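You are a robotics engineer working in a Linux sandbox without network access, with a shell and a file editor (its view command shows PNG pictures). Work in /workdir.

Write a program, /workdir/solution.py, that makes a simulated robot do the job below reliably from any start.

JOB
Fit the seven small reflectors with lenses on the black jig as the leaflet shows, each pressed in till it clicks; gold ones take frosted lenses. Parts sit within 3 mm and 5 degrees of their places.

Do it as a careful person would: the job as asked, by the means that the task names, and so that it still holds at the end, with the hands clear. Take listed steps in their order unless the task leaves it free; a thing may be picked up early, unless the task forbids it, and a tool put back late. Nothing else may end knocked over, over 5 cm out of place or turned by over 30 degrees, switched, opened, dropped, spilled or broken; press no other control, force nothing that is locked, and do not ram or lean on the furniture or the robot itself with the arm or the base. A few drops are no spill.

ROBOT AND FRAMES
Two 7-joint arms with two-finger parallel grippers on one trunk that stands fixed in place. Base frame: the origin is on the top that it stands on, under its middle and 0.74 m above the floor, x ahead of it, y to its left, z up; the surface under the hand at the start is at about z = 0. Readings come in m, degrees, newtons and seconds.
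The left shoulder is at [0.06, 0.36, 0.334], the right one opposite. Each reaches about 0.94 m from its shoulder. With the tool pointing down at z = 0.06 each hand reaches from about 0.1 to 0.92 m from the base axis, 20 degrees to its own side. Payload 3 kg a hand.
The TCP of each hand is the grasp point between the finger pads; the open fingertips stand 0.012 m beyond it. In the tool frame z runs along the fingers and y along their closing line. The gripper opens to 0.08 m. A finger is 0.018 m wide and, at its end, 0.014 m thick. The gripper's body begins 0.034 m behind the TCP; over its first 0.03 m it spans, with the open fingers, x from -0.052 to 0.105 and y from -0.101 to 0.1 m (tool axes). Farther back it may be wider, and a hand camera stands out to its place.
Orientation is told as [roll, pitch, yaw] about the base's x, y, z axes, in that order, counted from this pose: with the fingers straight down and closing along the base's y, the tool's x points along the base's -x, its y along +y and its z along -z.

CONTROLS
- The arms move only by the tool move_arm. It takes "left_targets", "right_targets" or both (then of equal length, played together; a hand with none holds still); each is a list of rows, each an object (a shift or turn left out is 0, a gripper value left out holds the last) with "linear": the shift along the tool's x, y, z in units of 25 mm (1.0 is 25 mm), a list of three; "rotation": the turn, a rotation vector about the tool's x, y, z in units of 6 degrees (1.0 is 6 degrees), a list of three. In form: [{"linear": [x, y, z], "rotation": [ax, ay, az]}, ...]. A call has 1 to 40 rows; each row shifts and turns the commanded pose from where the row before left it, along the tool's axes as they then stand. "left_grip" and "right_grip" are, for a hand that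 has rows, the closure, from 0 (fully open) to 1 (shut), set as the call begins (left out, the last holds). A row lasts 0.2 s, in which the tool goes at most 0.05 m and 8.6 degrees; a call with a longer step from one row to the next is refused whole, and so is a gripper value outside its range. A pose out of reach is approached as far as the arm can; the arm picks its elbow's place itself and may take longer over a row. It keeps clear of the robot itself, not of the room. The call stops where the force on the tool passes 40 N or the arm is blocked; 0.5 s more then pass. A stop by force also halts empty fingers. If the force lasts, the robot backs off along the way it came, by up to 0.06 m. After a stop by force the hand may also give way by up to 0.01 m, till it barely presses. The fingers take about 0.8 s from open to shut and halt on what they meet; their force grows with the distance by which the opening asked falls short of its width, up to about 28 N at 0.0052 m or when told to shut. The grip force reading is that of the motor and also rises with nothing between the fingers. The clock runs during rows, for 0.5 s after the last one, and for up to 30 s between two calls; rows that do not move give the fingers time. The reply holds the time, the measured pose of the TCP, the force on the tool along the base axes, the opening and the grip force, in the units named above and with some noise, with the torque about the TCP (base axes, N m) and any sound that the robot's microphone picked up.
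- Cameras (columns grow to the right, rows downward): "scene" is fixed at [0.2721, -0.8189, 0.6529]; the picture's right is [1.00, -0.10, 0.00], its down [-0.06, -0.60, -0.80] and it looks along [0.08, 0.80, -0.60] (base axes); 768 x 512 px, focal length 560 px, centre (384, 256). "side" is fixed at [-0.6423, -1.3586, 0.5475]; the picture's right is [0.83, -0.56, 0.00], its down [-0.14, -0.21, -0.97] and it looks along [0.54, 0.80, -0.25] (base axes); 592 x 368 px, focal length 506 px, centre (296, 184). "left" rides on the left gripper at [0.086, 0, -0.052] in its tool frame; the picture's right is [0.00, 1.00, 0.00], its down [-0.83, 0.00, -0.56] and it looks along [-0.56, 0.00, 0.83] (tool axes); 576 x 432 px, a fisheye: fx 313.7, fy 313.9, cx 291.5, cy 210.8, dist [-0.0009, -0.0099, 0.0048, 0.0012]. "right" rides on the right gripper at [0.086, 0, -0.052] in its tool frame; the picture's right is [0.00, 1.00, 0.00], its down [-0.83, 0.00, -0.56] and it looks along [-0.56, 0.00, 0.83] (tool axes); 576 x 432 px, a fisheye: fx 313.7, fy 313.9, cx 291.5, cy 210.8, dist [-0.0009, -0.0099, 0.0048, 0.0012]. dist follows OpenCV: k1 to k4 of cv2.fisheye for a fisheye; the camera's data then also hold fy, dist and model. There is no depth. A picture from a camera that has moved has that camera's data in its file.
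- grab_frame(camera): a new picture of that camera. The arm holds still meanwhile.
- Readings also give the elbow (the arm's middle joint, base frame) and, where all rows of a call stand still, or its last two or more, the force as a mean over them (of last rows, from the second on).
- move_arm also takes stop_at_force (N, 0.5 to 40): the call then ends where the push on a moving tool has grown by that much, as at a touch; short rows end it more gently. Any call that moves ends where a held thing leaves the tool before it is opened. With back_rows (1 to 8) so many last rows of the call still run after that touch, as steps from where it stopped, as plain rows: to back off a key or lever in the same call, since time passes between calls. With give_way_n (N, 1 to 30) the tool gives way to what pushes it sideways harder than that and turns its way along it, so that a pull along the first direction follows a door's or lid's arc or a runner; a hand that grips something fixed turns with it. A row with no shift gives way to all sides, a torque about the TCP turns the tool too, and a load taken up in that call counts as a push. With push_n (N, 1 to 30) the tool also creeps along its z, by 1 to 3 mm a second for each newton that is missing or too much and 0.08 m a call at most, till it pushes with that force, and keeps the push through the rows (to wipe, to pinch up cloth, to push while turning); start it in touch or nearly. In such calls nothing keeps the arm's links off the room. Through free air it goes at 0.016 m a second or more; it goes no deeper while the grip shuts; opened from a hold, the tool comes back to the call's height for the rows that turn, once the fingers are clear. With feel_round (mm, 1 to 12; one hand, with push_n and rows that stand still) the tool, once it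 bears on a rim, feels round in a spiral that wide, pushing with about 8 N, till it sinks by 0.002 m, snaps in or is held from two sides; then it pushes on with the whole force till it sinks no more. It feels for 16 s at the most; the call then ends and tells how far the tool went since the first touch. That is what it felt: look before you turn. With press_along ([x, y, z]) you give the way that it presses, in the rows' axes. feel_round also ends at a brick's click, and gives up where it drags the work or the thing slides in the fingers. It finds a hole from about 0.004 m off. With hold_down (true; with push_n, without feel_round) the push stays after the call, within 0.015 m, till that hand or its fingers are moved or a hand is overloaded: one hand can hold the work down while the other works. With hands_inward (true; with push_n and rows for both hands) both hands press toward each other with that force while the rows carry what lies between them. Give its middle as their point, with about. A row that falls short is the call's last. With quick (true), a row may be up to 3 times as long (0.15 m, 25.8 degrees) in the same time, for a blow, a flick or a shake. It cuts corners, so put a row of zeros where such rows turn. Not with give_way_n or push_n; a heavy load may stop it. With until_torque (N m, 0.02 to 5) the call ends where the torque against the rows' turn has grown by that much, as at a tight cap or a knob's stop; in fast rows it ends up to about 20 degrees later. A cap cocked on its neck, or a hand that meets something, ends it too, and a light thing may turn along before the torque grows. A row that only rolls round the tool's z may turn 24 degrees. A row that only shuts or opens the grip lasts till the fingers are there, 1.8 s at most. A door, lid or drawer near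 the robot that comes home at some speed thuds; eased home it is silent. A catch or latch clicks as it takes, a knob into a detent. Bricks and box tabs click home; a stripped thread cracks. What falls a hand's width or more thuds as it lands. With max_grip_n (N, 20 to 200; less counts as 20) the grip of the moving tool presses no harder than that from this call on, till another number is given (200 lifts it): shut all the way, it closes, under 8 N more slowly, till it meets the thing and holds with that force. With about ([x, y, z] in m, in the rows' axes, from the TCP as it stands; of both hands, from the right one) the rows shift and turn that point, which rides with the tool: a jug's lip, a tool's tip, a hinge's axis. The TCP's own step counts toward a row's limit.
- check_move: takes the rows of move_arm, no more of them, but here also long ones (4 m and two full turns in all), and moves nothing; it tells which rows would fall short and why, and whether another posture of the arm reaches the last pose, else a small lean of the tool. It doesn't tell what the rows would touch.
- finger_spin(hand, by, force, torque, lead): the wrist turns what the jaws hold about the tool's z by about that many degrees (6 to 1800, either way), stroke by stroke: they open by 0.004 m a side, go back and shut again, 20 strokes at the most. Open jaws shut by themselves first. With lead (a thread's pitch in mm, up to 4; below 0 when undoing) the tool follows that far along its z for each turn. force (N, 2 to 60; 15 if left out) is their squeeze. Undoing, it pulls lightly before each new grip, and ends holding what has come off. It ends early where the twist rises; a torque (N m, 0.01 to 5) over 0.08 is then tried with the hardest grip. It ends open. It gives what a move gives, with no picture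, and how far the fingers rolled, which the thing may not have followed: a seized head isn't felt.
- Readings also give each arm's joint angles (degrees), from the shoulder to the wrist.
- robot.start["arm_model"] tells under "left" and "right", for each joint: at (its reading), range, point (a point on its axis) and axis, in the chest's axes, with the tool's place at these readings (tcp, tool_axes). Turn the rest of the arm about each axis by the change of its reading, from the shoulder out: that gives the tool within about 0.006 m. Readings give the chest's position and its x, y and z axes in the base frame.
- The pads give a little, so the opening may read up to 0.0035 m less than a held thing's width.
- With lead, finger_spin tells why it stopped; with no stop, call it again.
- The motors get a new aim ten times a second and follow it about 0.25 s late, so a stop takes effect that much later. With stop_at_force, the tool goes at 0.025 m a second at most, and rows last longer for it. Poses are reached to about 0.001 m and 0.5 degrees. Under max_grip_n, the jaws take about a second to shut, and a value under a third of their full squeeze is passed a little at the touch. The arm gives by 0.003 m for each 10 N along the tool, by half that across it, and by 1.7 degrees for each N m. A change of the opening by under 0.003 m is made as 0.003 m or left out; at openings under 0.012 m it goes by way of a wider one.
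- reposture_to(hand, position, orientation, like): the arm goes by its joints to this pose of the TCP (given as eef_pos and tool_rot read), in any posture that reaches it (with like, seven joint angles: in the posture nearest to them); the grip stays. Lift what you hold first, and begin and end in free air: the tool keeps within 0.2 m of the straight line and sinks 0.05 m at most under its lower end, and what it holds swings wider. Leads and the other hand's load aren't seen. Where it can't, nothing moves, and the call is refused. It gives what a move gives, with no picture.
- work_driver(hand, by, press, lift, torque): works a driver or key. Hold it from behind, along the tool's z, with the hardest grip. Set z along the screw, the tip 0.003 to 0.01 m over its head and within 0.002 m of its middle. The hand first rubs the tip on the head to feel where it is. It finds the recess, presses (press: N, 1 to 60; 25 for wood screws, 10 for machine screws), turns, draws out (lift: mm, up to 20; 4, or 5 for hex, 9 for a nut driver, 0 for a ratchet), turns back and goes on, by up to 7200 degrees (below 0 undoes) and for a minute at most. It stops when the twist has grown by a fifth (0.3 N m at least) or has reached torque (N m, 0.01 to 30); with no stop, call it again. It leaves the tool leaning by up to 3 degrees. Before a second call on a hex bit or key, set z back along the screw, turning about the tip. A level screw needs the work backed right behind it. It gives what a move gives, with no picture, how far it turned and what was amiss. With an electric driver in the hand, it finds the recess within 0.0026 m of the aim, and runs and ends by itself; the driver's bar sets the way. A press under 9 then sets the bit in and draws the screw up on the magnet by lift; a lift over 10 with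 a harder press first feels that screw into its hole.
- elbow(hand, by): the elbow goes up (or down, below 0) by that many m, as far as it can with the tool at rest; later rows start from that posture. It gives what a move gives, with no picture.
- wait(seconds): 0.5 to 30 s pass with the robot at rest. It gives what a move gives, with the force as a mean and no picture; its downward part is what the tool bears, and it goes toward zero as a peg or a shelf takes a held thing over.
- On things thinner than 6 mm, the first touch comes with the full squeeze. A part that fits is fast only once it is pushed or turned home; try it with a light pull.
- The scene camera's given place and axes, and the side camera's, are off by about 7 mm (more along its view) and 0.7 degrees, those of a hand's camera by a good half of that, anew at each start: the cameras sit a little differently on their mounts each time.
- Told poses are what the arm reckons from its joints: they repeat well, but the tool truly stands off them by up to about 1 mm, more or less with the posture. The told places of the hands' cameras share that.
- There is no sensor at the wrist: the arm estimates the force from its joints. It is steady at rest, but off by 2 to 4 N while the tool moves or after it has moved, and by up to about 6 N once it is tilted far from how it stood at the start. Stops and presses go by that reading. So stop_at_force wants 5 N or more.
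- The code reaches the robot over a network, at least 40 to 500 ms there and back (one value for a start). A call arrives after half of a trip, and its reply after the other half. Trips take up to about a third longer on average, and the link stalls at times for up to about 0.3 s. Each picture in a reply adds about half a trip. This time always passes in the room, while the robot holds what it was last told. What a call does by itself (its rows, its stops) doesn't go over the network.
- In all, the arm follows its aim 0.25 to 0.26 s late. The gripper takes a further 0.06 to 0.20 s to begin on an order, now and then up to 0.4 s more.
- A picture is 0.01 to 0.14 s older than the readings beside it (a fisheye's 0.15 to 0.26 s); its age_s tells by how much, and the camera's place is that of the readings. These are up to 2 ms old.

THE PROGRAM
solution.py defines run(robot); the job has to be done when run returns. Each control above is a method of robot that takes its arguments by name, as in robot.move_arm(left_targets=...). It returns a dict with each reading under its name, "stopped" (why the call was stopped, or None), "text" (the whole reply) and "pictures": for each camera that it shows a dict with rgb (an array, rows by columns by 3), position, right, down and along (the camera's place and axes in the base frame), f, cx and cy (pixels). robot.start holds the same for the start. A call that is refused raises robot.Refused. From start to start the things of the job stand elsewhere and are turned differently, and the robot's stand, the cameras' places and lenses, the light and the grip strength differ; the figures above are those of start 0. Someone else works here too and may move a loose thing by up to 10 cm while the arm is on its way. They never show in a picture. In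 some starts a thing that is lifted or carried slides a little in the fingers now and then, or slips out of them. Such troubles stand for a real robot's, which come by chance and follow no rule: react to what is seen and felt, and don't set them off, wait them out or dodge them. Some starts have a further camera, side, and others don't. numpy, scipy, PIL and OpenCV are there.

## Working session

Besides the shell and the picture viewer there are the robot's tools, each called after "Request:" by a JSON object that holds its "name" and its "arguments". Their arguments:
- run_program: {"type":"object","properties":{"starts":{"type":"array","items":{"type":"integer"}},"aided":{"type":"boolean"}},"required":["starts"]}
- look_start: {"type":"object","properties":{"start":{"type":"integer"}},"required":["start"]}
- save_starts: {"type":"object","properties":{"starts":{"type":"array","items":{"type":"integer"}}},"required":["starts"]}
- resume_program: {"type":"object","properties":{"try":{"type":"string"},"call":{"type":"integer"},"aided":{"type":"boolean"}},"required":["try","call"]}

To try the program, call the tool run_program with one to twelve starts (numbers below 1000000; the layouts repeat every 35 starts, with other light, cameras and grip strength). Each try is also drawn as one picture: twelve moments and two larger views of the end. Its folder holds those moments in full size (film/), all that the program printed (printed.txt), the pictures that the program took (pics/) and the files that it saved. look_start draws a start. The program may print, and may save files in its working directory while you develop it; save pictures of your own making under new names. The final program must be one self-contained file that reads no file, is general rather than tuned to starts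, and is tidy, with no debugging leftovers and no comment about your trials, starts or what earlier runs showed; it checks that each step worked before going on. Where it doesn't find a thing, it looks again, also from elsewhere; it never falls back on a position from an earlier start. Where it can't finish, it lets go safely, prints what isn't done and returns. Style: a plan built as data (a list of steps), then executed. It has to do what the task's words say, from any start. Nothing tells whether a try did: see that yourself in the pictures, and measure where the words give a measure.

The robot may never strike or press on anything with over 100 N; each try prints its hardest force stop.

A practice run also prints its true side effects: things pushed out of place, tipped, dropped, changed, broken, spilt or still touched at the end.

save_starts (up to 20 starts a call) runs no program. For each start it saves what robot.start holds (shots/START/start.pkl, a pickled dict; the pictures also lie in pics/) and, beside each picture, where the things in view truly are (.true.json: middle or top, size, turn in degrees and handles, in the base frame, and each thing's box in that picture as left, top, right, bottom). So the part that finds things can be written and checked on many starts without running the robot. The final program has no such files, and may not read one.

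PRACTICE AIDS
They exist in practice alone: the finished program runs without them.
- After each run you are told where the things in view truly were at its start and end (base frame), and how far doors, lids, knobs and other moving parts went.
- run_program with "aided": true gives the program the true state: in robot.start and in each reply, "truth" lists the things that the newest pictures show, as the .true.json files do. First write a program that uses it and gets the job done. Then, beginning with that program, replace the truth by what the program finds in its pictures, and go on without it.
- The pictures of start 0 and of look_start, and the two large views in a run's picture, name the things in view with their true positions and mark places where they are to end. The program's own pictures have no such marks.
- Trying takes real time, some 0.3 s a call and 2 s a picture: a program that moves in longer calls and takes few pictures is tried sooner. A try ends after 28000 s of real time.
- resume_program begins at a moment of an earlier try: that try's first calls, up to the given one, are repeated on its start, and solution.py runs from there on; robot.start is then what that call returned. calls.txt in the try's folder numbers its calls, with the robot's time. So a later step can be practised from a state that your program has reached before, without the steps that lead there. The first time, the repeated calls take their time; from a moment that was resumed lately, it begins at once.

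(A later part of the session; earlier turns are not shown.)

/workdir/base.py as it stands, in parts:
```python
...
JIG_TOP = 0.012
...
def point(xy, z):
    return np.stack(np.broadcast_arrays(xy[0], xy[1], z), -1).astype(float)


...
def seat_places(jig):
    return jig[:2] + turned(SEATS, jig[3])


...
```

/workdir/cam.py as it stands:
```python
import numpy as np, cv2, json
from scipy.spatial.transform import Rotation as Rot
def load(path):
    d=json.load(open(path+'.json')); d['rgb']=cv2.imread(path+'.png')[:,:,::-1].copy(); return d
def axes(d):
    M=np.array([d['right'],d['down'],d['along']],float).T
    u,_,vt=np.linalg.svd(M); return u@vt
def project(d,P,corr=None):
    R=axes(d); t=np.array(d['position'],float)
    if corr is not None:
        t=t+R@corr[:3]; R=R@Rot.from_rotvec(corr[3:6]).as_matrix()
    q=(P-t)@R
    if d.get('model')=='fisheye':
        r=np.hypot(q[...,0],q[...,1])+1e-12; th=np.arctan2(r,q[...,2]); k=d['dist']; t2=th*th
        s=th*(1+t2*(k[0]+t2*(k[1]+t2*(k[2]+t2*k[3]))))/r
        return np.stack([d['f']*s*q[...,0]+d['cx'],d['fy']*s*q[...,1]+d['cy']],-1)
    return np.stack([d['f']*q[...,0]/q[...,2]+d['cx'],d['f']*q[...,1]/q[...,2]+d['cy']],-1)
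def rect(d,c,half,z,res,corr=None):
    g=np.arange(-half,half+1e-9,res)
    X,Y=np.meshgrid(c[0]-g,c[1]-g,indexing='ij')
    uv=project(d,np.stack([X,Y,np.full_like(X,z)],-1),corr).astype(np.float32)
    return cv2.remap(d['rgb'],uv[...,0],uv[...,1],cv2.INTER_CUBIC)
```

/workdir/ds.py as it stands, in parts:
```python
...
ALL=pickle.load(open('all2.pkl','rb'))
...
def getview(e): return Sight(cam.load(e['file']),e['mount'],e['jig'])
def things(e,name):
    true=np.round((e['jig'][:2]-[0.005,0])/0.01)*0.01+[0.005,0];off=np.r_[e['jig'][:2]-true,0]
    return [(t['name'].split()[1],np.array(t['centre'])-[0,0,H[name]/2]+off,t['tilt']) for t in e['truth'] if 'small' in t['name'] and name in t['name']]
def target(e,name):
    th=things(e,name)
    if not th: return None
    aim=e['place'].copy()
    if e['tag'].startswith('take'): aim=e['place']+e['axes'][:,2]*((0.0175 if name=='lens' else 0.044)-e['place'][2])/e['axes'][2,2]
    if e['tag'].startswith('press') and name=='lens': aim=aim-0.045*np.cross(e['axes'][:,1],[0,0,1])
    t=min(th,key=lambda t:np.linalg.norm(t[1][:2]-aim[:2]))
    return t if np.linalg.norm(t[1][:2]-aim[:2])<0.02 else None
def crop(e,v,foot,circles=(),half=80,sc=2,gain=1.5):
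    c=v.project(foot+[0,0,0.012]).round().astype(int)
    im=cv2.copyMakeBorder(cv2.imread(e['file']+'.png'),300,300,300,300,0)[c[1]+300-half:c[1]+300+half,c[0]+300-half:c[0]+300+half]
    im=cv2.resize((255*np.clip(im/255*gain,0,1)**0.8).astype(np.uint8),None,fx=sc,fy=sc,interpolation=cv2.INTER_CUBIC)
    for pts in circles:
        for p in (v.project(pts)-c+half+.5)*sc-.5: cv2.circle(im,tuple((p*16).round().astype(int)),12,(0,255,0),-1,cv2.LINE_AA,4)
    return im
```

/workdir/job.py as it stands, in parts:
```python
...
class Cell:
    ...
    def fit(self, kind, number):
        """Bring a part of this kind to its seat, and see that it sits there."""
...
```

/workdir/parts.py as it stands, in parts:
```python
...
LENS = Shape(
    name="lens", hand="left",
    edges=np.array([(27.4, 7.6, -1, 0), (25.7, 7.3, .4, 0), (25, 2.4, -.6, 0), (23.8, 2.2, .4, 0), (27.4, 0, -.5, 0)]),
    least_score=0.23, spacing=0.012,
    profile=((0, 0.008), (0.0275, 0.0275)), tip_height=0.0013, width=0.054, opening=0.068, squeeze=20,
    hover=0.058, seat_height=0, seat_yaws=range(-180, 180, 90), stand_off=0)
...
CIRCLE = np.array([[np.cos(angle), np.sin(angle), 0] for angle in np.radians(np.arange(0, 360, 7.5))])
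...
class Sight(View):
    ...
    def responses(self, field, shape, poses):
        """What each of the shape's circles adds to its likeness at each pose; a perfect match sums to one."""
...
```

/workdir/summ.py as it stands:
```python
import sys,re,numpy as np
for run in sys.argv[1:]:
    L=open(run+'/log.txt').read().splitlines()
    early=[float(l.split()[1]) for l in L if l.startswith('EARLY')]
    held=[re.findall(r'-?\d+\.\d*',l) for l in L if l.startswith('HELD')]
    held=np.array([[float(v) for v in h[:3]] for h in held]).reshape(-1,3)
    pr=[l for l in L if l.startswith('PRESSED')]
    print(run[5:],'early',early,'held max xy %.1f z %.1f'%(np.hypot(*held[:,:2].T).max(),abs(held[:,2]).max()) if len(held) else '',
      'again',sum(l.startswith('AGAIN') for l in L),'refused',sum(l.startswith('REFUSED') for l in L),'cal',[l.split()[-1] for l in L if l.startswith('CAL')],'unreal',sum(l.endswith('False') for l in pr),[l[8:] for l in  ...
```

Request:
{"name": "run_program", "arguments": {"starts": [50,51,52,53,54,55,56,57,58,59], "aided": true}}

```text
start 50: the program ran to its end; ended at 633 s after 436 calls; force stops 0; side effects: none; picture: runs/026_start50/film.png
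truly, at the start (base frame, m): small clear lens middle [0.269, 0.466, 0.008], turned -105.0 degrees; small clear lens middle [0.29, 0.39, 0.008], turned -105.0 degrees; small frosted lens middle [0.348, 0.446, 0.008], turned -105.0 degrees; small frosted lens middle [0.37, 0.369, 0.008], turned -105.0 degrees; small frosted lens middle [0.313, 0.314, 0.008], turned -105.0 degrees; small clear lens middle [0.212, 0.412, 0.008], turned -105.0 degrees; small clear lens middle [0.234, 0.334, 0.008], turned -105.0 degrees; small silver reflector middle [0.382, -0.163, 0.021], turned -91.0 degrees; small silver reflector middle [0.259, -0.229, 0.021], turned -91.0 degrees; small gold reflector middle [0.301, -0.162, 0.021], turned -91.0 degrees; small gold reflector middle [0.341, -0.231, 0.021], turned -91.0 degrees; small gold reflector middle [0.297, -0.297, 0.021], turned -91.0 degrees; small silver reflector middle [0.423, -0.231, 0.021], turned -91.0 degrees; small silver reflector middle [0.38, -0.298, 0.021], turned -91.0 degrees; lens fitting leaflet middle [0.617, 0.097, 0.133], turned -89.0 degrees; dark green tray middle [0.291, 0.39, 0.006], turned -105.0 degrees
truly, at the end (base frame, m): small clear lens middle [0.285, 0.12, 0.016], turned 137.0 degrees; small clear lens middle [0.285, 0.039, 0.016], turned -148.0 degrees; small frosted lens middle [0.355, 0.16, 0.016], turned 179.0 degrees; small frosted lens middle [0.355, 0.08, 0.016], turned -165.0 degrees; small frosted lens middle [0.355, 0.0, 0.016], turned -150.0 degrees; small clear lens middle [0.425, 0.121, 0.016], turned -79.0 degrees; small clear lens middle [0.425, 0.04, 0.016], turned -130.0 degrees; small silver reflector middle [0.285, 0.12, 0.031], turned -23.0 degrees; small silver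 reflector middle [0.285, 0.039, 0.031], turned -84.0 degrees; small gold reflector middle [0.355, 0.16, 0.031], turned 27.0 degrees; small gold reflector middle [0.355, 0.08, 0.031], turned -121.0 degrees; small gold reflector middle [0.355, 0.0, 0.031], turned -152.0 degrees; small silver reflector middle [0.425, 0.121, 0.031], turned -107.0 degrees; small silver reflector middle [0.425, 0.04, 0.031], turned -89.0 degrees
TROUBLE 312 ('fit', 'silver', 5) the reflector met the rim of its lens

start 51: the program ran to its end; ended at 621 s after 395 calls; force stops 0; side effects: none; picture: runs/026_start51/film.png
truly, at the start (base frame, m): small clear lens middle [0.243, 0.338, 0.008], turned -63.0 degrees; small clear lens middle [0.31, 0.296, 0.008], turned -63.0 degrees; small frosted lens middle [0.315, 0.376, 0.008], turned -63.0 degrees; small frosted lens middle [0.383, 0.334, 0.008], turned -63.0 degrees; small frosted lens middle [0.378, 0.255, 0.008], turned -63.0 degrees; small clear lens middle [0.237, 0.26, 0.008], turned -63.0 degrees; small clear lens middle [0.306, 0.216, 0.008], turned -63.0 degrees; small silver reflector middle [0.359, -0.242, 0.021], turned -100.0 degrees; small silver reflector middle [0.227, -0.289, 0.021], turned -100.0 degrees; small gold reflector middle [0.279, -0.229, 0.021], turned -100.0 degrees; small gold reflector middle [0.308, -0.303, 0.021], turned -100.0 degrees; small gold reflector middle [0.254, -0.361, 0.021], turned -100.0 degrees; small silver reflector middle [0.389, -0.316, 0.021], turned -100.0 degrees; small silver reflector middle [0.336, -0.375, 0.021], turned -100.0 degrees; lens fitting leaflet middle [0.619, 0.002, 0.133], turned -90.0 degrees; dark green tray middle [0.311,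 0.296, 0.006], turned -63.0 degrees
truly, at the end (base frame, m): small clear lens middle [0.285, 0.02, 0.016], turned -166.0 degrees; small clear lens middle [0.424, 0.02, 0.016], turned -146.0 degrees; small frosted lens middle [0.355, 0.061, 0.016], turned -48.0 degrees; small frosted lens middle [0.355, -0.021, 0.016], turned 163.0 degrees; small frosted lens middle [0.355, -0.101, 0.016], turned -149.0 degrees; small clear lens middle [0.285, -0.06, 0.016], turned -78.0 degrees; small clear lens middle [0.426, -0.06, 0.016], turned -13.0 degrees; small silver reflector middle [0.285, 0.02, 0.031], turned -129.0 degrees; small silver reflector middle [0.285, -0.06, 0.031], turned 40.0 degrees; small gold reflector middle [0.355, 0.061, 0.031], turned -159.0 degrees; small gold reflector middle [0.355, -0.021, 0.031], turned -85.0 degrees; small gold reflector middle [0.355, -0.101, 0.031], turned -85.0 degrees; small silver reflector middle [0.424, 0.02, 0.031], turned -115.0 degrees; small silver reflector middle [0.426, -0.06, 0.031], turned -10.0 degrees

start 52: the program ran to its end; ended at 569 s after 397 calls; force stops 0; side effects: none; picture: runs/026_start52/film.png
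truly, at the start (base frame, m): small clear lens middle [0.285, 0.359, 0.008], turned -98.0 degrees; small clear lens middle [0.316, 0.286, 0.008], turned -98.0 degrees; small frosted lens middle [0.366, 0.349, 0.008], turned -98.0 degrees; small frosted lens middle [0.397, 0.275, 0.008], turned -98.0 degrees; small frosted lens middle [0.348, 0.214, 0.008], turned -98.0 degrees; small clear lens middle [0.235, 0.299, 0.008], turned -98.0 degrees; small clear lens middle [0.266, 0.223, 0.008], turned -98.0 degrees; small silver reflector middle [0.385, -0.258, 0.021], turned -104.0 degrees; small silver reflector middle [0.251, -0.295, 0.021], turned -104.0 degrees; small gold reflector middle [0.307, -0.239, 0.021], turned -104.0 degrees; small gold reflector middle [0.33, -0.315, 0.021], turned -104.0 degrees; small gold reflector middle [0.272, -0.369, 0.021], turned -104.0 degrees; small silver reflector middle [0.41, -0.334, 0.021], turned -104.0 degrees; small silver reflector middle [0.352, -0.389, 0.021], turned -104.0 degrees; lens fitting leaflet middle [0.616, -0.02, 0.133], turned -92.0 degrees; dark green tray middle [0.316, 0.286, 0.006], turned -98.0 degrees
truly, at the end (base frame, m): small clear lens middle [0.284, 0.02, 0.016], turned 143.0 degrees; small clear lens middle [0.285, -0.061, 0.016], turned 143.0 degrees; small frosted lens middle [0.355, 0.06, 0.016], turned 128.0 degrees; small frosted lens middle [0.355, -0.02, 0.016], turned 127.0 degrees; small frosted lens middle [0.355, -0.1, 0.016], turned -158.0 degrees; small clear lens middle [0.425, 0.021, 0.016], turned -23.0 degrees; small clear lens middle [0.425, -0.06, 0.016], turned 157.0 degrees; small silver reflector middle [0.284, 0.02, 0.031], turned -74.0 degrees; small silver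 reflector middle [0.285, -0.061, 0.031], turned 30.0 degrees; small gold reflector middle [0.355, 0.06, 0.031], turned -163.0 degrees; small gold reflector middle [0.355, -0.02, 0.031], turned -90.0 degrees; small gold reflector middle [0.355, -0.1, 0.031], turned -104.0 degrees; small silver reflector middle [0.425, 0.021, 0.031], turned -89.0 degrees; small silver reflector middle [0.425, -0.06, 0.031], turned -14.0 degrees

start 53: the program ran to its end; ended at 531 s after 393 calls; force stops 0; side effects: none; picture: runs/026_start53/film.png
truly, at the start (base frame, m): small clear lens middle [0.305, 0.373, 0.008], turned -93.0 degrees; small clear lens middle [0.341, 0.303, 0.008], turned -93.0 degrees; small frosted lens middle [0.386, 0.369, 0.008], turned -93.0 degrees; small frosted lens middle [0.423, 0.297, 0.008], turned -93.0 degrees; small frosted lens middle [0.378, 0.233, 0.008], turned -93.0 degrees; small clear lens middle [0.259, 0.309, 0.008], turned -93.0 degrees; small clear lens middle [0.296, 0.236, 0.008], turned -93.0 degrees; small silver reflector middle [0.446, -0.21, 0.021], turned -82.0 degrees; small silver reflector middle [0.335, -0.295, 0.021], turned -82.0 degrees; small gold reflector middle [0.366, -0.222, 0.021], turned -82.0 degrees; small gold reflector middle [0.416, -0.283, 0.021], turned -82.0 degrees; small gold reflector middle [0.383, -0.355, 0.021], turned -82.0 degrees; small silver reflector middle [0.497, -0.271, 0.021], turned -82.0 degrees; small silver reflector middle [0.465, -0.343, 0.021], turned -82.0 degrees; maroon tray middle [0.416, -0.283, 0.006], turned -82.0 degrees; dark green tray middle [0.342, 0.302, 0.006], turned -93.0 degrees
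truly, at the end (base frame, m): small clear lens middle [0.285, 0.069, 0.016], turned -149.0 degrees; small clear lens middle [0.285, -0.01, 0.016], turned -155.0 degrees; small frosted lens middle [0.355, 0.11, 0.016], turned 131.0 degrees; small frosted lens middle [0.354, 0.03, 0.016], turned 177.0 degrees; small frosted lens middle [0.354, -0.05, 0.016], turned -147.0 degrees; small clear lens middle [0.425, 0.069, 0.016], turned 177.0 degrees; small clear lens middle [0.425, -0.01, 0.016], turned -93.0 degrees; small silver reflector middle [0.285, 0.069, 0.031], turned -99.0 degrees; small silver reflector middle [0.285, -0.01, 0.031], turned 35.0 degrees; small gold reflector middle [0.355, 0.11, 0.031], turned -67.0 degrees; small gold reflector middle [0.354, 0.03, 0.031], turned -68.0 degrees; small gold reflector middle [0.354, -0.05, 0.031], turned -44.0 degrees; small silver reflector middle [0.425, 0.069, 0.031], turned -22.0 degrees; small silver reflector middle [0.425, -0.01, 0.031], turned -6.0 degrees

start 54: the program ran to its end; ended at 640 s after 413 calls; force stops 0; side effects: none; picture: runs/026_start54/film.png
truly, at the start (base frame, m): small clear lens middle [0.294, 0.544, 0.008], turned -93.0 degrees; small clear lens middle [0.331, 0.474, 0.008], turned -93.0 degrees; small frosted lens middle [0.376, 0.541, 0.008], turned -93.0 degrees; small frosted lens middle [0.414, 0.47, 0.008], turned -93.0 degrees; small frosted lens middle [0.37, 0.405, 0.008], turned -93.0 degrees; small clear lens middle [0.25, 0.479, 0.008], turned -93.0 degrees; small clear lens middle [0.288, 0.407, 0.008], turned -93.0 degrees; small silver reflector middle [0.316, -0.05, 0.021], turned -114.0 degrees; small silver reflector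 middle [0.177, -0.065, 0.021], turned -114.0 degrees; small gold reflector middle [0.241, -0.018, 0.021], turned -114.0 degrees; small gold reflector middle [0.252, -0.097, 0.021], turned -114.0 degrees; small gold reflector middle [0.186, -0.141, 0.021], turned -114.0 degrees; small silver reflector middle [0.328, -0.129, 0.021], turned -114.0 degrees; small silver reflector middle [0.262, -0.174, 0.021], turned -114.0 degrees; lens fitting leaflet middle [0.611, 0.115, 0.133], turned -88.0 degrees; dark green tray middle [0.332, 0.474, 0.006], turned -93.0 degrees
truly, at the end (base frame, m): small clear lens middle [0.285, 0.22, 0.016], turned -93.0 degrees; small clear lens middle [0.285, 0.14, 0.016], turned -152.0 degrees; small frosted lens middle [0.355, 0.259, 0.016], turned 145.0 degrees; small frosted lens middle [0.355, 0.18, 0.016], turned 178.0 degrees; small frosted lens middle [0.354, 0.1, 0.016], turned -152.0 degrees; small clear lens middle [0.425, 0.221, 0.016], turned -30.0 degrees; small clear lens middle [0.425, 0.139, 0.016], turned -152.0 degrees; small silver reflector middle [0.285, 0.22, 0.031], turned -144.0 degrees; small silver reflector middle [0.285, 0.14, 0.031], turned -173.0 degrees; small gold reflector middle [0.355, 0.259, 0.031], turned -131.0 degrees; small gold reflector middle [0.355, 0.18, 0.031], turned 172.0 degrees; small gold reflector middle [0.354, 0.1, 0.031], turned 171.0 degrees; small silver reflector middle [0.425, 0.221, 0.031], turned -157.0 degrees; small silver reflector middle [0.425, 0.139, 0.031], turned -23.0 degrees

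start 55: the program ran to its end; ended at 683 s after 386 calls; force stops 1, the hardest at 40 N; side effects: none; picture: runs/026_start55/film.png
truly, at the start (base frame, m): small clear lens middle [0.244, 0.343, 0.008], turned -76.0 degrees; small clear lens middle [0.3, 0.287, 0.008], turned -76.0 degrees; small frosted lens middle [0.323, 0.364, 0.008], turned -76.0 degrees; small frosted lens middle [0.38, 0.307, 0.008], turned -76.0 degrees; small frosted lens middle [0.357, 0.232, 0.008], turned -76.0 degrees; small clear lens middle [0.22, 0.268, 0.008], turned -76.0 degrees; small clear lens middle [0.277, 0.21, 0.008], turned -76.0 degrees; small silver reflector middle [0.348, -0.253, 0.021], turned -87.0 degrees; small silver reflector middle [0.229, -0.327, 0.021], turned -87.0 degrees; small gold reflector middle [0.266, -0.257, 0.021], turned -87.0 degrees; small gold reflector middle [0.311, -0.323, 0.021], turned -87.0 degrees; small gold reflector middle [0.271, -0.392, 0.021], turned -87.0 degrees; small silver reflector middle [0.393, -0.318, 0.021], turned -87.0 degrees; small silver reflector middle [0.354, -0.387, 0.021], turned -87.0 degrees; lens fitting leaflet middle [0.619, -0.008, 0.133], turned -87.0 degrees; dark green tray middle [0.301, 0.287, 0.006], turned -76.0 degrees
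truly, at the end (base frame, m): small clear lens middle [0.285, 0.02, 0.016], turned -149.0 degrees; small clear lens middle [0.426, 0.02, 0.016], turned -165.0 degrees; small frosted lens middle [0.354, 0.059, 0.016], turned 149.0 degrees; small frosted lens middle [0.355, -0.02, 0.016], turned 179.0 degrees; small frosted lens middle [0.355, -0.1, 0.016], turned -150.0 degrees; small clear lens middle [0.284, -0.059, 0.016], turned 103.0 degrees; small clear lens middle [0.425, -0.061, 0.016], turned -16.0 degrees; small silver reflector middle [0.285, 0.02, 0.031], turned -117.0 degrees; small silver reflector middle [0.284, -0.059, 0.031], turned 63.0 degrees; small gold reflector middle [0.354, 0.059, 0.031], turned -149.0 degrees; small gold reflector middle [0.355, -0.02, 0.031], turned -87.0 degrees; small gold reflector middle [0.355, -0.1, 0.031], turned -87.0 degrees; small silver reflector middle [0.426, 0.02, 0.031], turned -103.0 degrees; small silver reflector middle [0.425, -0.061, 0.031], turned -12.0 degrees

start 56: the program ran to its end; ended at 580 s after 408 calls; force stops 0; side effects: none; picture: runs/026_start56/film.png
truly, at the start (base frame, m): small clear lens middle [0.24, 0.553, 0.008], turned -84.0 degrees; small clear lens middle [0.287, 0.489, 0.008], turned -84.0 degrees; small frosted lens middle [0.321, 0.562, 0.008], turned -84.0 degrees; small frosted lens middle [0.369, 0.497, 0.008], turned -84.0 degrees; small frosted lens middle [0.335, 0.426, 0.008], turned -84.0 degrees; small clear lens middle [0.205, 0.483, 0.008], turned -84.0 degrees; small clear lens middle [0.253, 0.416, 0.008], turned -84.0 degrees; small silver reflector middle [0.344, -0.086, 0.021], turned -115.0 degrees; small silver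 reflector middle [0.204, -0.096, 0.021], turned -115.0 degrees; small gold reflector middle [0.27, -0.052, 0.021], turned -115.0 degrees; small gold reflector middle [0.278, -0.131, 0.021], turned -115.0 degrees; small gold reflector middle [0.211, -0.173, 0.021], turned -115.0 degrees; small silver reflector middle [0.353, -0.165, 0.021], turned -115.0 degrees; small silver reflector middle [0.286, -0.208, 0.021], turned -115.0 degrees; lens fitting leaflet middle [0.618, 0.135, 0.133], turned -90.0 degrees; dark green tray middle [0.288, 0.489, 0.006], turned -84.0 degrees
truly, at the end (base frame, m): small clear lens middle [0.285, 0.219, 0.016], turned -174.0 degrees; small clear lens middle [0.285, 0.141, 0.016], turned -146.0 degrees; small frosted lens middle [0.354, 0.26, 0.016], turned -113.0 degrees; small frosted lens middle [0.355, 0.181, 0.016], turned -55.0 degrees; small frosted lens middle [0.355, 0.1, 0.016], turned -144.0 degrees; small clear lens middle [0.425, 0.219, 0.016], turned 126.0 degrees; small clear lens middle [0.425, 0.139, 0.016], turned -146.0 degrees; small silver reflector middle [0.285, 0.219, 0.031], turned -100.0 degrees; small silver reflector middle [0.425, 0.219, 0.031], turned -174.0 degrees; small gold reflector middle [0.354, 0.26, 0.031], turned 21.0 degrees; small gold reflector middle [0.355, 0.181, 0.031], turned -9.0 degrees; small gold reflector middle [0.355, 0.1, 0.031], turned 140.0 degrees; small silver reflector middle [0.285, 0.141, 0.031], turned -130.0 degrees; small silver reflector middle [0.425, 0.139, 0.031], turned -147.0 degrees

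start 57: the program ran to its end; ended at 548 s after 399 calls; force stops 0; side effects: none; picture: runs/026_start57/film.png
truly, at the start (base frame, m): small clear lens middle [0.256, 0.387, 0.008], turned -93.0 degrees; small clear lens middle [0.292, 0.317, 0.008], turned -93.0 degrees; small frosted lens middle [0.337, 0.383, 0.008], turned -93.0 degrees; small frosted lens middle [0.375, 0.312, 0.008], turned -93.0 degrees; small frosted lens middle [0.331, 0.247, 0.008], turned -93.0 degrees; small clear lens middle [0.211, 0.322, 0.008], turned -93.0 degrees; small clear lens middle [0.249, 0.249, 0.008], turned -93.0 degrees; small silver reflector middle [0.33, -0.223, 0.021], turned -90.0 degrees; small silver reflector middle [0.208, -0.292, 0.021], turned -90.0 degrees; small gold reflector middle [0.249, -0.224, 0.021], turned -90.0 degrees; small gold reflector middle [0.29, -0.292, 0.021], turned -90.0 degrees; small gold reflector middle [0.247, -0.359, 0.021], turned -90.0 degrees; small silver reflector middle [0.372, -0.291, 0.021], turned -90.0 degrees; small silver reflector middle [0.33, -0.358, 0.021], turned -90.0 degrees; lens fitting leaflet middle [0.569, 0.008, 0.133], turned -90.0 degrees; dark green tray middle [0.293, 0.316, 0.006], turned -93.0 degrees
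truly, at the end (base frame, m): small clear lens middle [0.235, 0.07, 0.016], turned 134.0 degrees; small clear lens middle [0.235, -0.01, 0.016], turned -84.0 degrees; small frosted lens middle [0.305, 0.11, 0.016], turned 133.0 degrees; small frosted lens middle [0.305, 0.03, 0.016], turned 174.0 degrees; small frosted lens middle [0.304, -0.05, 0.016], turned -154.0 degrees; small clear lens middle [0.375, 0.07, 0.016], turned -33.0 degrees; small clear lens middle [0.376, -0.011, 0.016], turned -77.0 degrees; small silver reflector middle [0.235, 0.07, 0.031], turned -104.0 degrees; small silver reflector middle [0.235, -0.01, 0.031], turned -112.0 degrees; small gold reflector middle [0.305, 0.11, 0.031], turned 45.0 degrees; small gold reflector middle [0.305, 0.03, 0.031], turned 41.0 degrees; small gold reflector middle [0.304, -0.05, 0.031], turned -92.0 degrees; small silver reflector middle [0.375, 0.07, 0.031], turned 14.0 degrees; small silver reflector middle [0.376, -0.011, 0.031], turned 16.0 degrees

start 58: the program ran to its end; ended at 2044 s after 1089 calls; force stops 0; side effects: none; picture: runs/026_start58/film.png
truly, at the start (base frame, m): small clear lens middle [0.248, 0.316, 0.008], turned -96.0 degrees; small clear lens middle [0.28, 0.245, 0.008], turned -96.0 degrees; small frosted lens middle [0.329, 0.309, 0.008], turned -96.0 degrees; small frosted lens middle [0.362, 0.236, 0.008], turned -96.0 degrees; small frosted lens middle [0.315, 0.173, 0.008], turned -96.0 degrees; small clear lens middle [0.199, 0.254, 0.008], turned -96.0 degrees; small clear lens middle [0.233, 0.18, 0.008], turned -96.0 degrees; small silver reflector middle [0.318, -0.274, 0.021], turned -91.0 degrees; small silver reflector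 middle [0.195, -0.341, 0.021], turned -91.0 degrees; small gold reflector middle [0.236, -0.274, 0.021], turned -91.0 degrees; small gold reflector middle [0.277, -0.343, 0.021], turned -91.0 degrees; small gold reflector middle [0.233, -0.409, 0.021], turned -91.0 degrees; small silver reflector middle [0.359, -0.342, 0.021], turned -91.0 degrees; small silver reflector middle [0.316, -0.409, 0.021], turned -91.0 degrees; lens fitting leaflet middle [0.573, -0.087, 0.133], turned -89.0 degrees; maroon tray middle [0.276, -0.343, 0.006], turned -91.0 degrees
truly, at the end (base frame, m): small clear lens middle [0.375, -0.029, 0.016], turned 54.0 degrees; small clear lens middle [0.376, -0.114, 0.024], turned -5.0 degrees; small frosted lens middle [0.305, 0.01, 0.016], turned 146.0 degrees; small frosted lens middle [0.305, -0.069, 0.016], turned -170.0 degrees; small frosted lens middle [0.305, -0.15, 0.016], turned 114.0 degrees; small clear lens middle [0.235, -0.11, 0.016], turned 10.0 degrees; small clear lens middle [0.375, -0.11, 0.016], turned -21.0 degrees; small silver reflector middle [0.375, -0.029, 0.031], turned -122.0 degrees; small silver reflector middle [0.235, -0.11, 0.031], turned -1.0 degrees; small gold reflector middle [0.305, 0.01, 0.031], turned 15.0 degrees; small gold reflector middle [0.305, -0.069, 0.031], turned -76.0 degrees; small gold reflector middle [0.305, -0.15, 0.031], turned -105.0 degrees; small silver reflector middle [0.36, -0.344, 0.021], turned 13.0 degrees; small silver reflector middle [0.316, -0.409, 0.021], turned -91.0 degrees
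TROUBLE 138 ('fit', 'clear', 4) the lens does not sit in its seat
TROUBLE 208 ('fit', 'clear', 6) the lens does not sit in its seat
TROUBLE 376 ('fit', 'clear', 5) no clear lens is to be found
TROUBLE 455 ('fit', 'clear', 5) no clear lens is to be found
TROUBLE 546 ('fit', 'clear', 5) no clear lens is to be found
TROUBLE 625 ('fit', 'clear', 5) no clear lens is to be found
TROUBLE 716 ('fit', 'clear', 5) no clear lens is to be found
TROUBLE 807 ('fit', 'clear', 5) no clear lens is to be found
Not done: fit clear 5, as no clear lens is to be found.
TROUBLE 883 ('fit', 'silver', 5) there is no lens on its seat
Not done: fit silver 5, as there is no lens on its seat.
TROUBLE 949 ('fit', 'silver', 4) the reflector met the rim of its lens
TROUBLE 973 ('fit', 'silver', 4) the reflector met the rim of its lens
TROUBLE 997 ('fit', 'silver', 4) the reflector met the rim of its lens
TROUBLE 1021 ('fit', 'silver', 4) the reflector met the rim of its lens
TROUBLE 1045 ('fit', 'silver', 4) the reflector met the rim of its lens
TROUBLE 1069 ('fit', 'silver', 4) the reflector met the rim of its lens
Not done: fit silver 4, as the reflector met the rim of its lens.

start 59: the program ran to its end; ended at 655 s after 427 calls; force stops 0; side effects: none; picture: runs/026_start59/film.png
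truly, at the start (base frame, m): small clear lens middle [0.235, 0.312, 0.008], turned -82.0 degrees; small clear lens middle [0.284, 0.25, 0.008], turned -82.0 degrees; small frosted lens middle [0.315, 0.324, 0.008], turned -82.0 degrees; small frosted lens middle [0.365, 0.261, 0.008], turned -82.0 degrees; small frosted lens middle [0.334, 0.189, 0.008], turned -82.0 degrees; small clear lens middle [0.202, 0.24, 0.008], turned -82.0 degrees; small clear lens middle [0.253, 0.176, 0.008], turned -82.0 degrees; small silver reflector middle [0.372, -0.234, 0.021], turned -95.0 degrees; small silver reflector middle [0.245, -0.291, 0.021], turned -95.0 degrees; small gold reflector middle [0.291, -0.227, 0.021], turned -95.0 degrees; small gold reflector middle [0.326, -0.299, 0.021], turned -95.0 degrees; small gold reflector middle [0.277, -0.361, 0.021], turned -95.0 degrees; small silver reflector middle [0.408, -0.305, 0.021], turned -95.0 degrees; small silver reflector middle [0.36, -0.368, 0.021], turned -95.0 degrees; lens fitting leaflet middle [0.61, -0.037, 0.133], turned -92.0 degrees; maroon tray middle [0.326, -0.299, 0.006], turned -95.0 degrees
truly, at the end (base frame, m): small clear lens middle [0.285, 0.02, 0.016], turned 172.0 degrees; small clear lens middle [0.285, -0.06, 0.016], turned -82.0 degrees; small frosted lens middle [0.355, 0.06, 0.016], turned -127.0 degrees; small frosted lens middle [0.356, -0.02, 0.016], turned -170.0 degrees; small frosted lens middle [0.355, -0.1, 0.016], turned -158.0 degrees; small clear lens middle [0.424, 0.02, 0.016], turned -112.0 degrees; small clear lens middle [0.425, -0.06, 0.016], turned -9.0 degrees; small silver reflector middle [0.285, 0.02, 0.031], turned -78.0 degrees; small silver reflector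 middle [0.285, -0.06, 0.031], turned -66.0 degrees; small gold reflector middle [0.355, 0.06, 0.031], turned 40.0 degrees; small gold reflector middle [0.356, -0.02, 0.031], turned -6.0 degrees; small gold reflector middle [0.355, -0.1, 0.031], turned -96.0 degrees; small silver reflector middle [0.424, 0.02, 0.031], turned -111.0 degrees; small silver reflector middle [0.425, -0.06, 0.031], turned -78.0 degrees
TROUBLE 289 ('fit', 'silver', 5) stopped in row 4 (right hand): the held thing left the tool; the commanded pose is now the measured one
TROUBLE 382 ('fit', 'silver', 4) the reflector met the rim of its lens
```

```bash
cd /workdir && python summ.py runs/026_* | cut -c1-260; grep -E "^(HELD|INHAND|LAID|AGAIN|TROUBLE|CAL|LOOK)" runs/026_start58/log.txt | sed -n '24,75p' | cut -c1-200
```

```text
026_start50 early [-0.1, -0.2, -0.1, 2.9, -0.1, -0.2, -0.1, -0.1] held max xy 1.4 z 4.1 again 2 refused 0 cal ['True', 'True'] unreal 0 ["('fit', 'silver', 5) the reflector met the rim of its lens"]
026_start51 early [-0.2, -0.2, -0.6, -0.4, -0.4, 0.1, -0.5] held max xy 2.0 z 0.8 again 1 refused 0 cal ['True', 'True'] unreal 1 []
026_start52 early [-0.2, 0.0, -0.2, 0.0, 0.1, 0.1, -0.1] held max xy 1.0 z 0.9 again 0 refused 0 cal ['True', 'True'] unreal 1 []
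026_start53 early [-0.2, 0.1, 0.0, 0.0, -0.3, -0.1, -0.1] held max xy 1.3 z 0.5 again 0 refused 0 cal ['True', 'True'] unreal 0 []
026_start54 early [-0.5, -0.7, -0.3, -0.2, -0.2, -0.3, -0.5] held max xy 1.5 z 1.0 again 1 refused 0 cal ['True', 'True'] unreal 0 []
026_start55 early [-0.3, -0.4, -0.4, -0.1, -0.1, -0.2, -0.1] held max xy 0.9 z 0.5 again 0 refused 0 cal ['True', 'True'] unreal 2 []
026_start56 early [-0.1, 0.0, -0.0, -0.3, 0.1, -0.2, -0.2] held max xy 1.2 z 1.0 again 0 refused 0 cal ['True', 'True'] unreal 0 []
026_start57 early [-0.1, -0.2, -0.3, -0.0, -0.3, -0.0, -0.0] held max xy 1.2 z 0.7 again 0 refused 0 cal ['True', 'True'] unreal 1 []
026_start58 early [-0.3, -0.3, -0.3, -0.2, -0.2, 7.8, 7.7, 7.8, 7.6, 7.8, 7.7] held max xy 1.5 z 1.3 again 41 refused 0 cal ['True', 'True'] unreal 1 ["('fit', 'clear', 4) the lens does not sit in its seat", "('fit', 'clear', 6) the lens does not sit in its se
026_start59 early [0.2, 0.4, 0.4, 0.2, 0.3, 0.2, 4.9, 0.0] held max xy 1.4 z 4.8 again 0 refused 0 cal ['True', 'True'] unreal 1 ["('fit', 'silver', 5) stopped in row 4 (right hand): the held thing left the tool; the commanded pose is now the measured one", "(
LOOK 16 lay_lens<fit
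LAID (array([ 0.0001,  0.0001, -0.    ]), np.float64(0.0), np.float64(0.4795016543618563), np.float32(1.8800831))
LOOK 17 go_to_part<fit
AGAIN frosted [0.3062 0.0144 0.012 ]
LOOK 18 go_to_part<fit
LOOK 19 lay_lens<fit
HELD [ 0.4  1.  -0.9] 0
INHAND [0.0002 0.0002 0.0002] 0.8600030808612282 0.4623392183205177
LOOK 20 lay_lens<fit
LAID (array([ 0.0003,  0.0004, -0.    ]), np.float64(0.0), np.float64(0.4337943640762362), np.float32(1.917312))
LOOK 21 go_to_part<fit
LOOK 22 lay_lens<fit
HELD [-0.1  1.1 -1.3] 0
INHAND [-0.0001  0.0001  0.0006] 0.30583195251027395 0.4134689476983301
LOOK 23 lay_lens<fit
LAID None
TROUBLE ('fit', 'clear', 4) the lens does not sit in its seat
LOOK 24 look_from<search
LOOK 25 look_from<search
LOOK 26 look_from<search
LOOK 27 look_from<search
LOOK 28 go_to_part<fit
AGAIN clear [ 0.2383 -0.1073  0.012 ]
LOOK 29 go_to_part<fit
AGAIN clear [ 0.2383 -0.029   0.012 ]
LOOK 30 go_to_part<fit
LOOK 31 lay_lens<fit
HELD [-0.1  0.9 -0.9] 0
INHAND [0.0003 0.     0.0012] 1.317003098825545 0.45043613633205154
LOOK 32 lay_lens<fit
LAID (array([-0.0001, -0.0003,  0.01  ]), np.float64(1.7909091959646362), np.float64(0.4584452602370032), np.float32(0.94383305))
LOOK 33 go_to_part<fit
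LOOK 34 lay_lens<fit
HELD [ 0.9  0.4 -0.1] 0
INHAND [0.0006 0.0001 0.0004] 2.2918108222710183 0.38203529808028
LOOK 35 lay_lens<fit
LAID None
TROUBLE ('fit', 'clear', 6) the lens does not sit in its seat
LOOK 36 look_from<search
LOOK 37 look_from<search
LOOK 38 look_from<search
LOOK 39 look_from<search
LOOK 40 look_from<search
LOOK 41 look_from<search
LOOK 42 look_from<search
LOOK 43 look_from<search
LOOK 44 go_to_part<fit
LOOK 45 lay_lens<fit
HELD [ 0.8  1.1 -0.5] 0
INHAND [0.0001 0.0001 0.0002] 0.32586628467101353 0.3974522742731818
LOOK 46 lay_lens<fit
LAID (array([-0.0003, -0.0001, -0.    ]), np.float64(0.0), np.float64(0.41140603094265377), np.float32(0.7438929))
```

```bash
cd /workdir && python data.py runs/026_* && cat > e8.py <<'EOF'
from ds import *
E={e['n']:e for e in ALL if e['run']=='026_start58'}
ims=[]
for n,seat in ((23,4),(27,4),(32,4),(35,6),(46,6),(22,4)):
    e=E[n];v=getview(e);s=point(seat_places(e['jig'])[seat],JIG_TOP)
    p=v.fit(LENS,s);print(n,p.foot-s,p.score,v.responses(v.fine,LENS,np.r_[p.foot,0,0][None]),v.responses(v.fine,LENS,np.r_[s,0,0][None]))
    ims.append(crop(e,v,s,half=100))
cv2.imwrite('v/a.png',np.vstack([np.hstack(ims[:3]),np.hstack(ims[3:])]))
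EOF
OMP_NUM_THREADS=1 python e8.py
```

```text
1622
23 [ 0.001 -0.001 -0.   ] 0.18134479276065169 [[ 0.184  0.014 -0.073  0.042  0.014]] [[ 0.07  -0.016 -0.042  0.035  0.016]]
27 [ 0.     0.004 -0.   ] 0.19774890986496005 [[ 0.158  0.025 -0.008  0.017  0.006]] [[ 0.041 -0.017 -0.     0.017  0.048]]
32 [-0. -0. -0.] 0.17186625907197595 [[ 0.166  0.004 -0.027  0.028  0.001]] [[ 0.151 -0.008 -0.031  0.025  0.005]]
35 [-0.001 -0.    -0.   ] 0.2248444013811391 [[ 0.158  0.01  -0.006  0.056  0.007]] [[ 0.09   0.011 -0.034  0.051  0.034]]
46 [-0. -0. -0.] 0.4114555387661375 [[0.214 0.052 0.061 0.038 0.047]] [[0.185 0.052 0.059 0.038 0.05 ]]
22 [ 0.003 -0.    -0.   ] 0.1882457974655875 [[ 0.079  0.073 -0.013  0.027  0.023]] [[ 0.031 -0.023 -0.007 -0.001 -0.018]]
```

View /workdir/v/a.png

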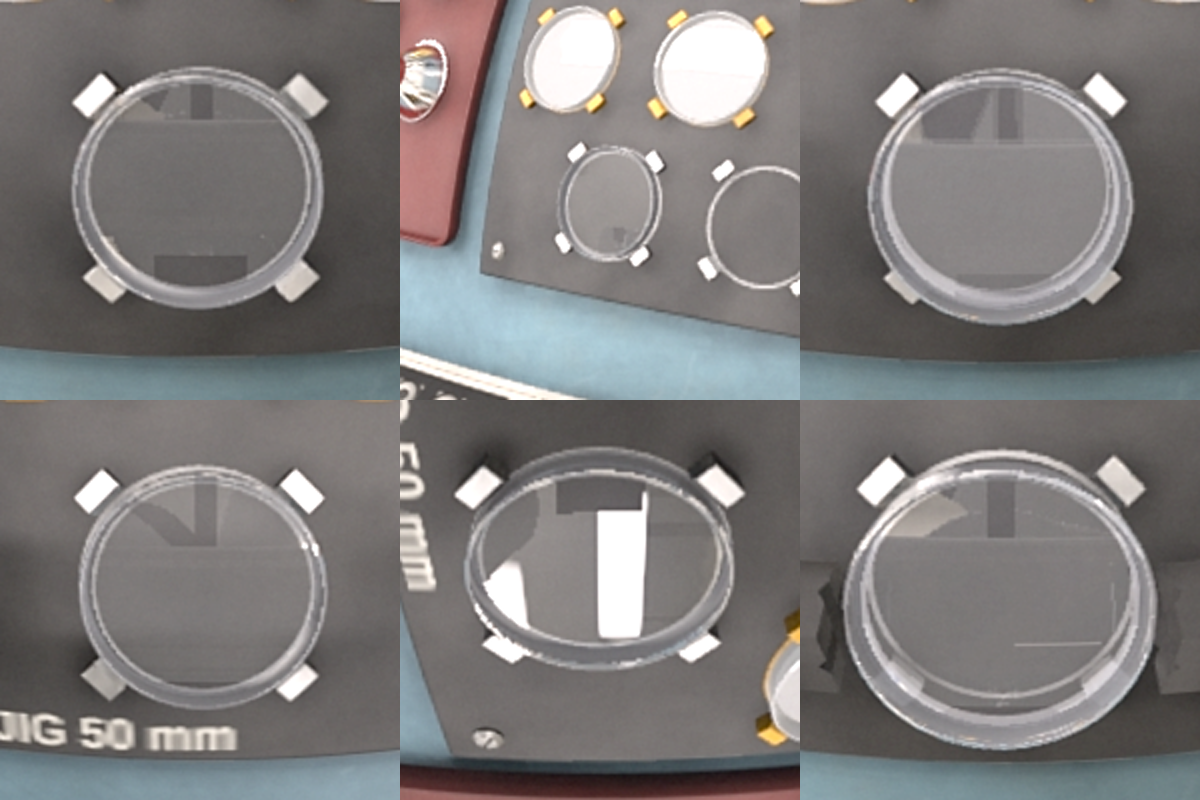

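```bash
cd /workdir && grep -h ^CAL runs/026_start58/log.txt runs/026_start57/log.txt && cat > e8.py <<'EOF'
from ds import *
E={e['n']:e for e in ALL if e['run']=='026_start58'}
ims=[]
for n,seat in ((23,4),(35,6),(46,6)):
    e=E[n];v=getview(e);s=point(seat_places(e['jig'])[seat],JIG_TOP)
    t=min(things(e,'lens'),key=lambda t:np.linalg.norm(t[1]-s));print(t,s,e['place'],e['axes'][:,2])
    for k in range(4):
        p=v.fit(LENS,s,JIG_TOP);print(n,p.foot-s,p.tilt,p.score)
    p=v.fit(LENS,s)
    ims.append(crop(e,v,s,[p.foot+CIRCLE*r/1000+[0,0,z/1000] for r,z in LENS.edges[:,:2]],half=75,sc=4))
cv2.imwrite('v/a.png',np.hstack(ims))
# distribution of scores after laying, all runs
R=[]
for e in ALL:
    if e['tag'].startswith('lay_lens') and e['held'] is None:
        t=target(e,'lens')
        if t and t[1][2]<0.014:
            v=getview(e);p=v.fit(LENS,point(t[1],JIG_TOP));R.append((round(p.score,2),t[0],e['run'],e['n'],round(np.degrees(np.arccos(-e['axes'][2,2])))))
print(len(R));print(sorted(R)[:25])
EOF
OMP_NUM_THREADS=1 python e8.py
```

```text
CAL right [ 0.0039 -0.006  -0.003  -0.0028 -0.0036  0.0017] [ 0.3053 -0.0706  0.012  -0.0015] True
CAL left [ 0.0004  0.0015 -0.0012 -0.0077 -0.0007  0.0023] [ 0.3045 -0.0709  0.012  -0.0007] True
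CAL right [ 0.0014  0.0015  0.005  -0.0031  0.0077  0.0008] [ 0.3058  0.0299  0.012  -0.0009] True
CAL left [-0.0054  0.002  -0.0032 -0.0081  0.0014 -0.0055] [ 0.3052  0.0304  0.012  -0.0003] True
('clear', array([ 0.374, -0.112,  0.012]), 0) [ 0.374 -0.111  0.012] [ 0.376 -0.111  0.058] [-0.498 -0.001 -0.867]
23 [ 0.    -0.001  0.002] 4.142945724727637 0.3979883533099602
23 [ 0.    -0.001  0.002] 4.220739039590741 0.39837871594675656
23 [ 0.    -0.001  0.002] 4.112677135429518 0.3979484927037667
23 [ 0.    -0.001  0.002] 4.175192996516899 0.39860770311848875
('clear', array([ 0.233, -0.112,  0.012]), 0) [ 0.234 -0.111  0.012] [ 0.233 -0.112  0.058] [ 0.575  0.    -0.818]
35 [ 0.    -0.     0.002] 3.9298937175320368 0.3873813743221349
35 [ 0.    -0.     0.002] 3.869532397644297 0.3866268648155804
35 [ 0.    -0.     0.002] 3.9739003927664367 0.3879573525025927
35 [ 0.    -0.     0.002] 3.891162289567949 0.38738853099017306
('clear', array([ 0.234, -0.111,  0.012]), 0) [ 0.234 -0.111  0.012] [ 0.234 -0.111  0.058] [ 0.002 -0.    -1.   ]
46 [-0.     0.001  0.001] 0.5483656663291002 0.4570734202861786
46 [-0.     0.001  0.001] 0.5942969339779893 0.45698757521037403
46 [-0.     0.001  0.001] 0.5574445078596211 0.45719586261387535
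46 [-0.     0.001  0.001] 0.6919736413110883 0.4566650462561641
140
[(np.float64(0.18), 'clear', '026_start58', 23, 30), (np.float64(0.22), 'clear', '026_start58', 35, 35), (np.float64(0.25), 'clear', '026_start53', 31, 30), (np.float64(0.26), 'clear', '025_start39', 22, 30), (np.float64(0.27), 'clear', '026_start50', 30, 35), (np.float64(0.28), 'clear', '026_start57', 28, 35), (np.float64(0.29), 'clear', '025_start47', 25, 30), (np.float64(0.29), 'clear', '026_start52', 25, 30), (np.float64(0.3), 'clear', '025_start41', 27, 30), (np.float64(0.3), 'clear', '025_start48', 27, 30), (np.float64(0.3), 'clear', '026_start50', 27, 30), (np.float64(0.31), 'clear', '024_start44', 25, 30), (np.float64(0.31), 'clear', '025_start39', 25, 30), (np.float64(0.31), 'clear', '025_start49', 32, 30), (np.float64(0.32), 'clear', '024_start46', 25, 30), (np.float64(0.32), 'clear', '025_start37', 22, 30), (np.float64(0.32), 'clear', '025_start42', 22, 30), (np.float64(0.32), 'clear', '026_start50', 24, 35), (np.float64(0.32), 'clear', '026_start51', 26, 30), (np.float64(0.32), 'clear', '026_start53', 28, 30), (np.float64(0.32), 'clear', '026_start55', 31, 35), (np.float64(0.32), 'clear', '026_start56', 22, 30), (np.float64(0.32), 'clear', '026_start56', 28, 30), (np.float64(0.32), 'clear', '026_start57', 22, 30), (np.float64(0.33), 'clear', '025_start41', 33, 30)]
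```

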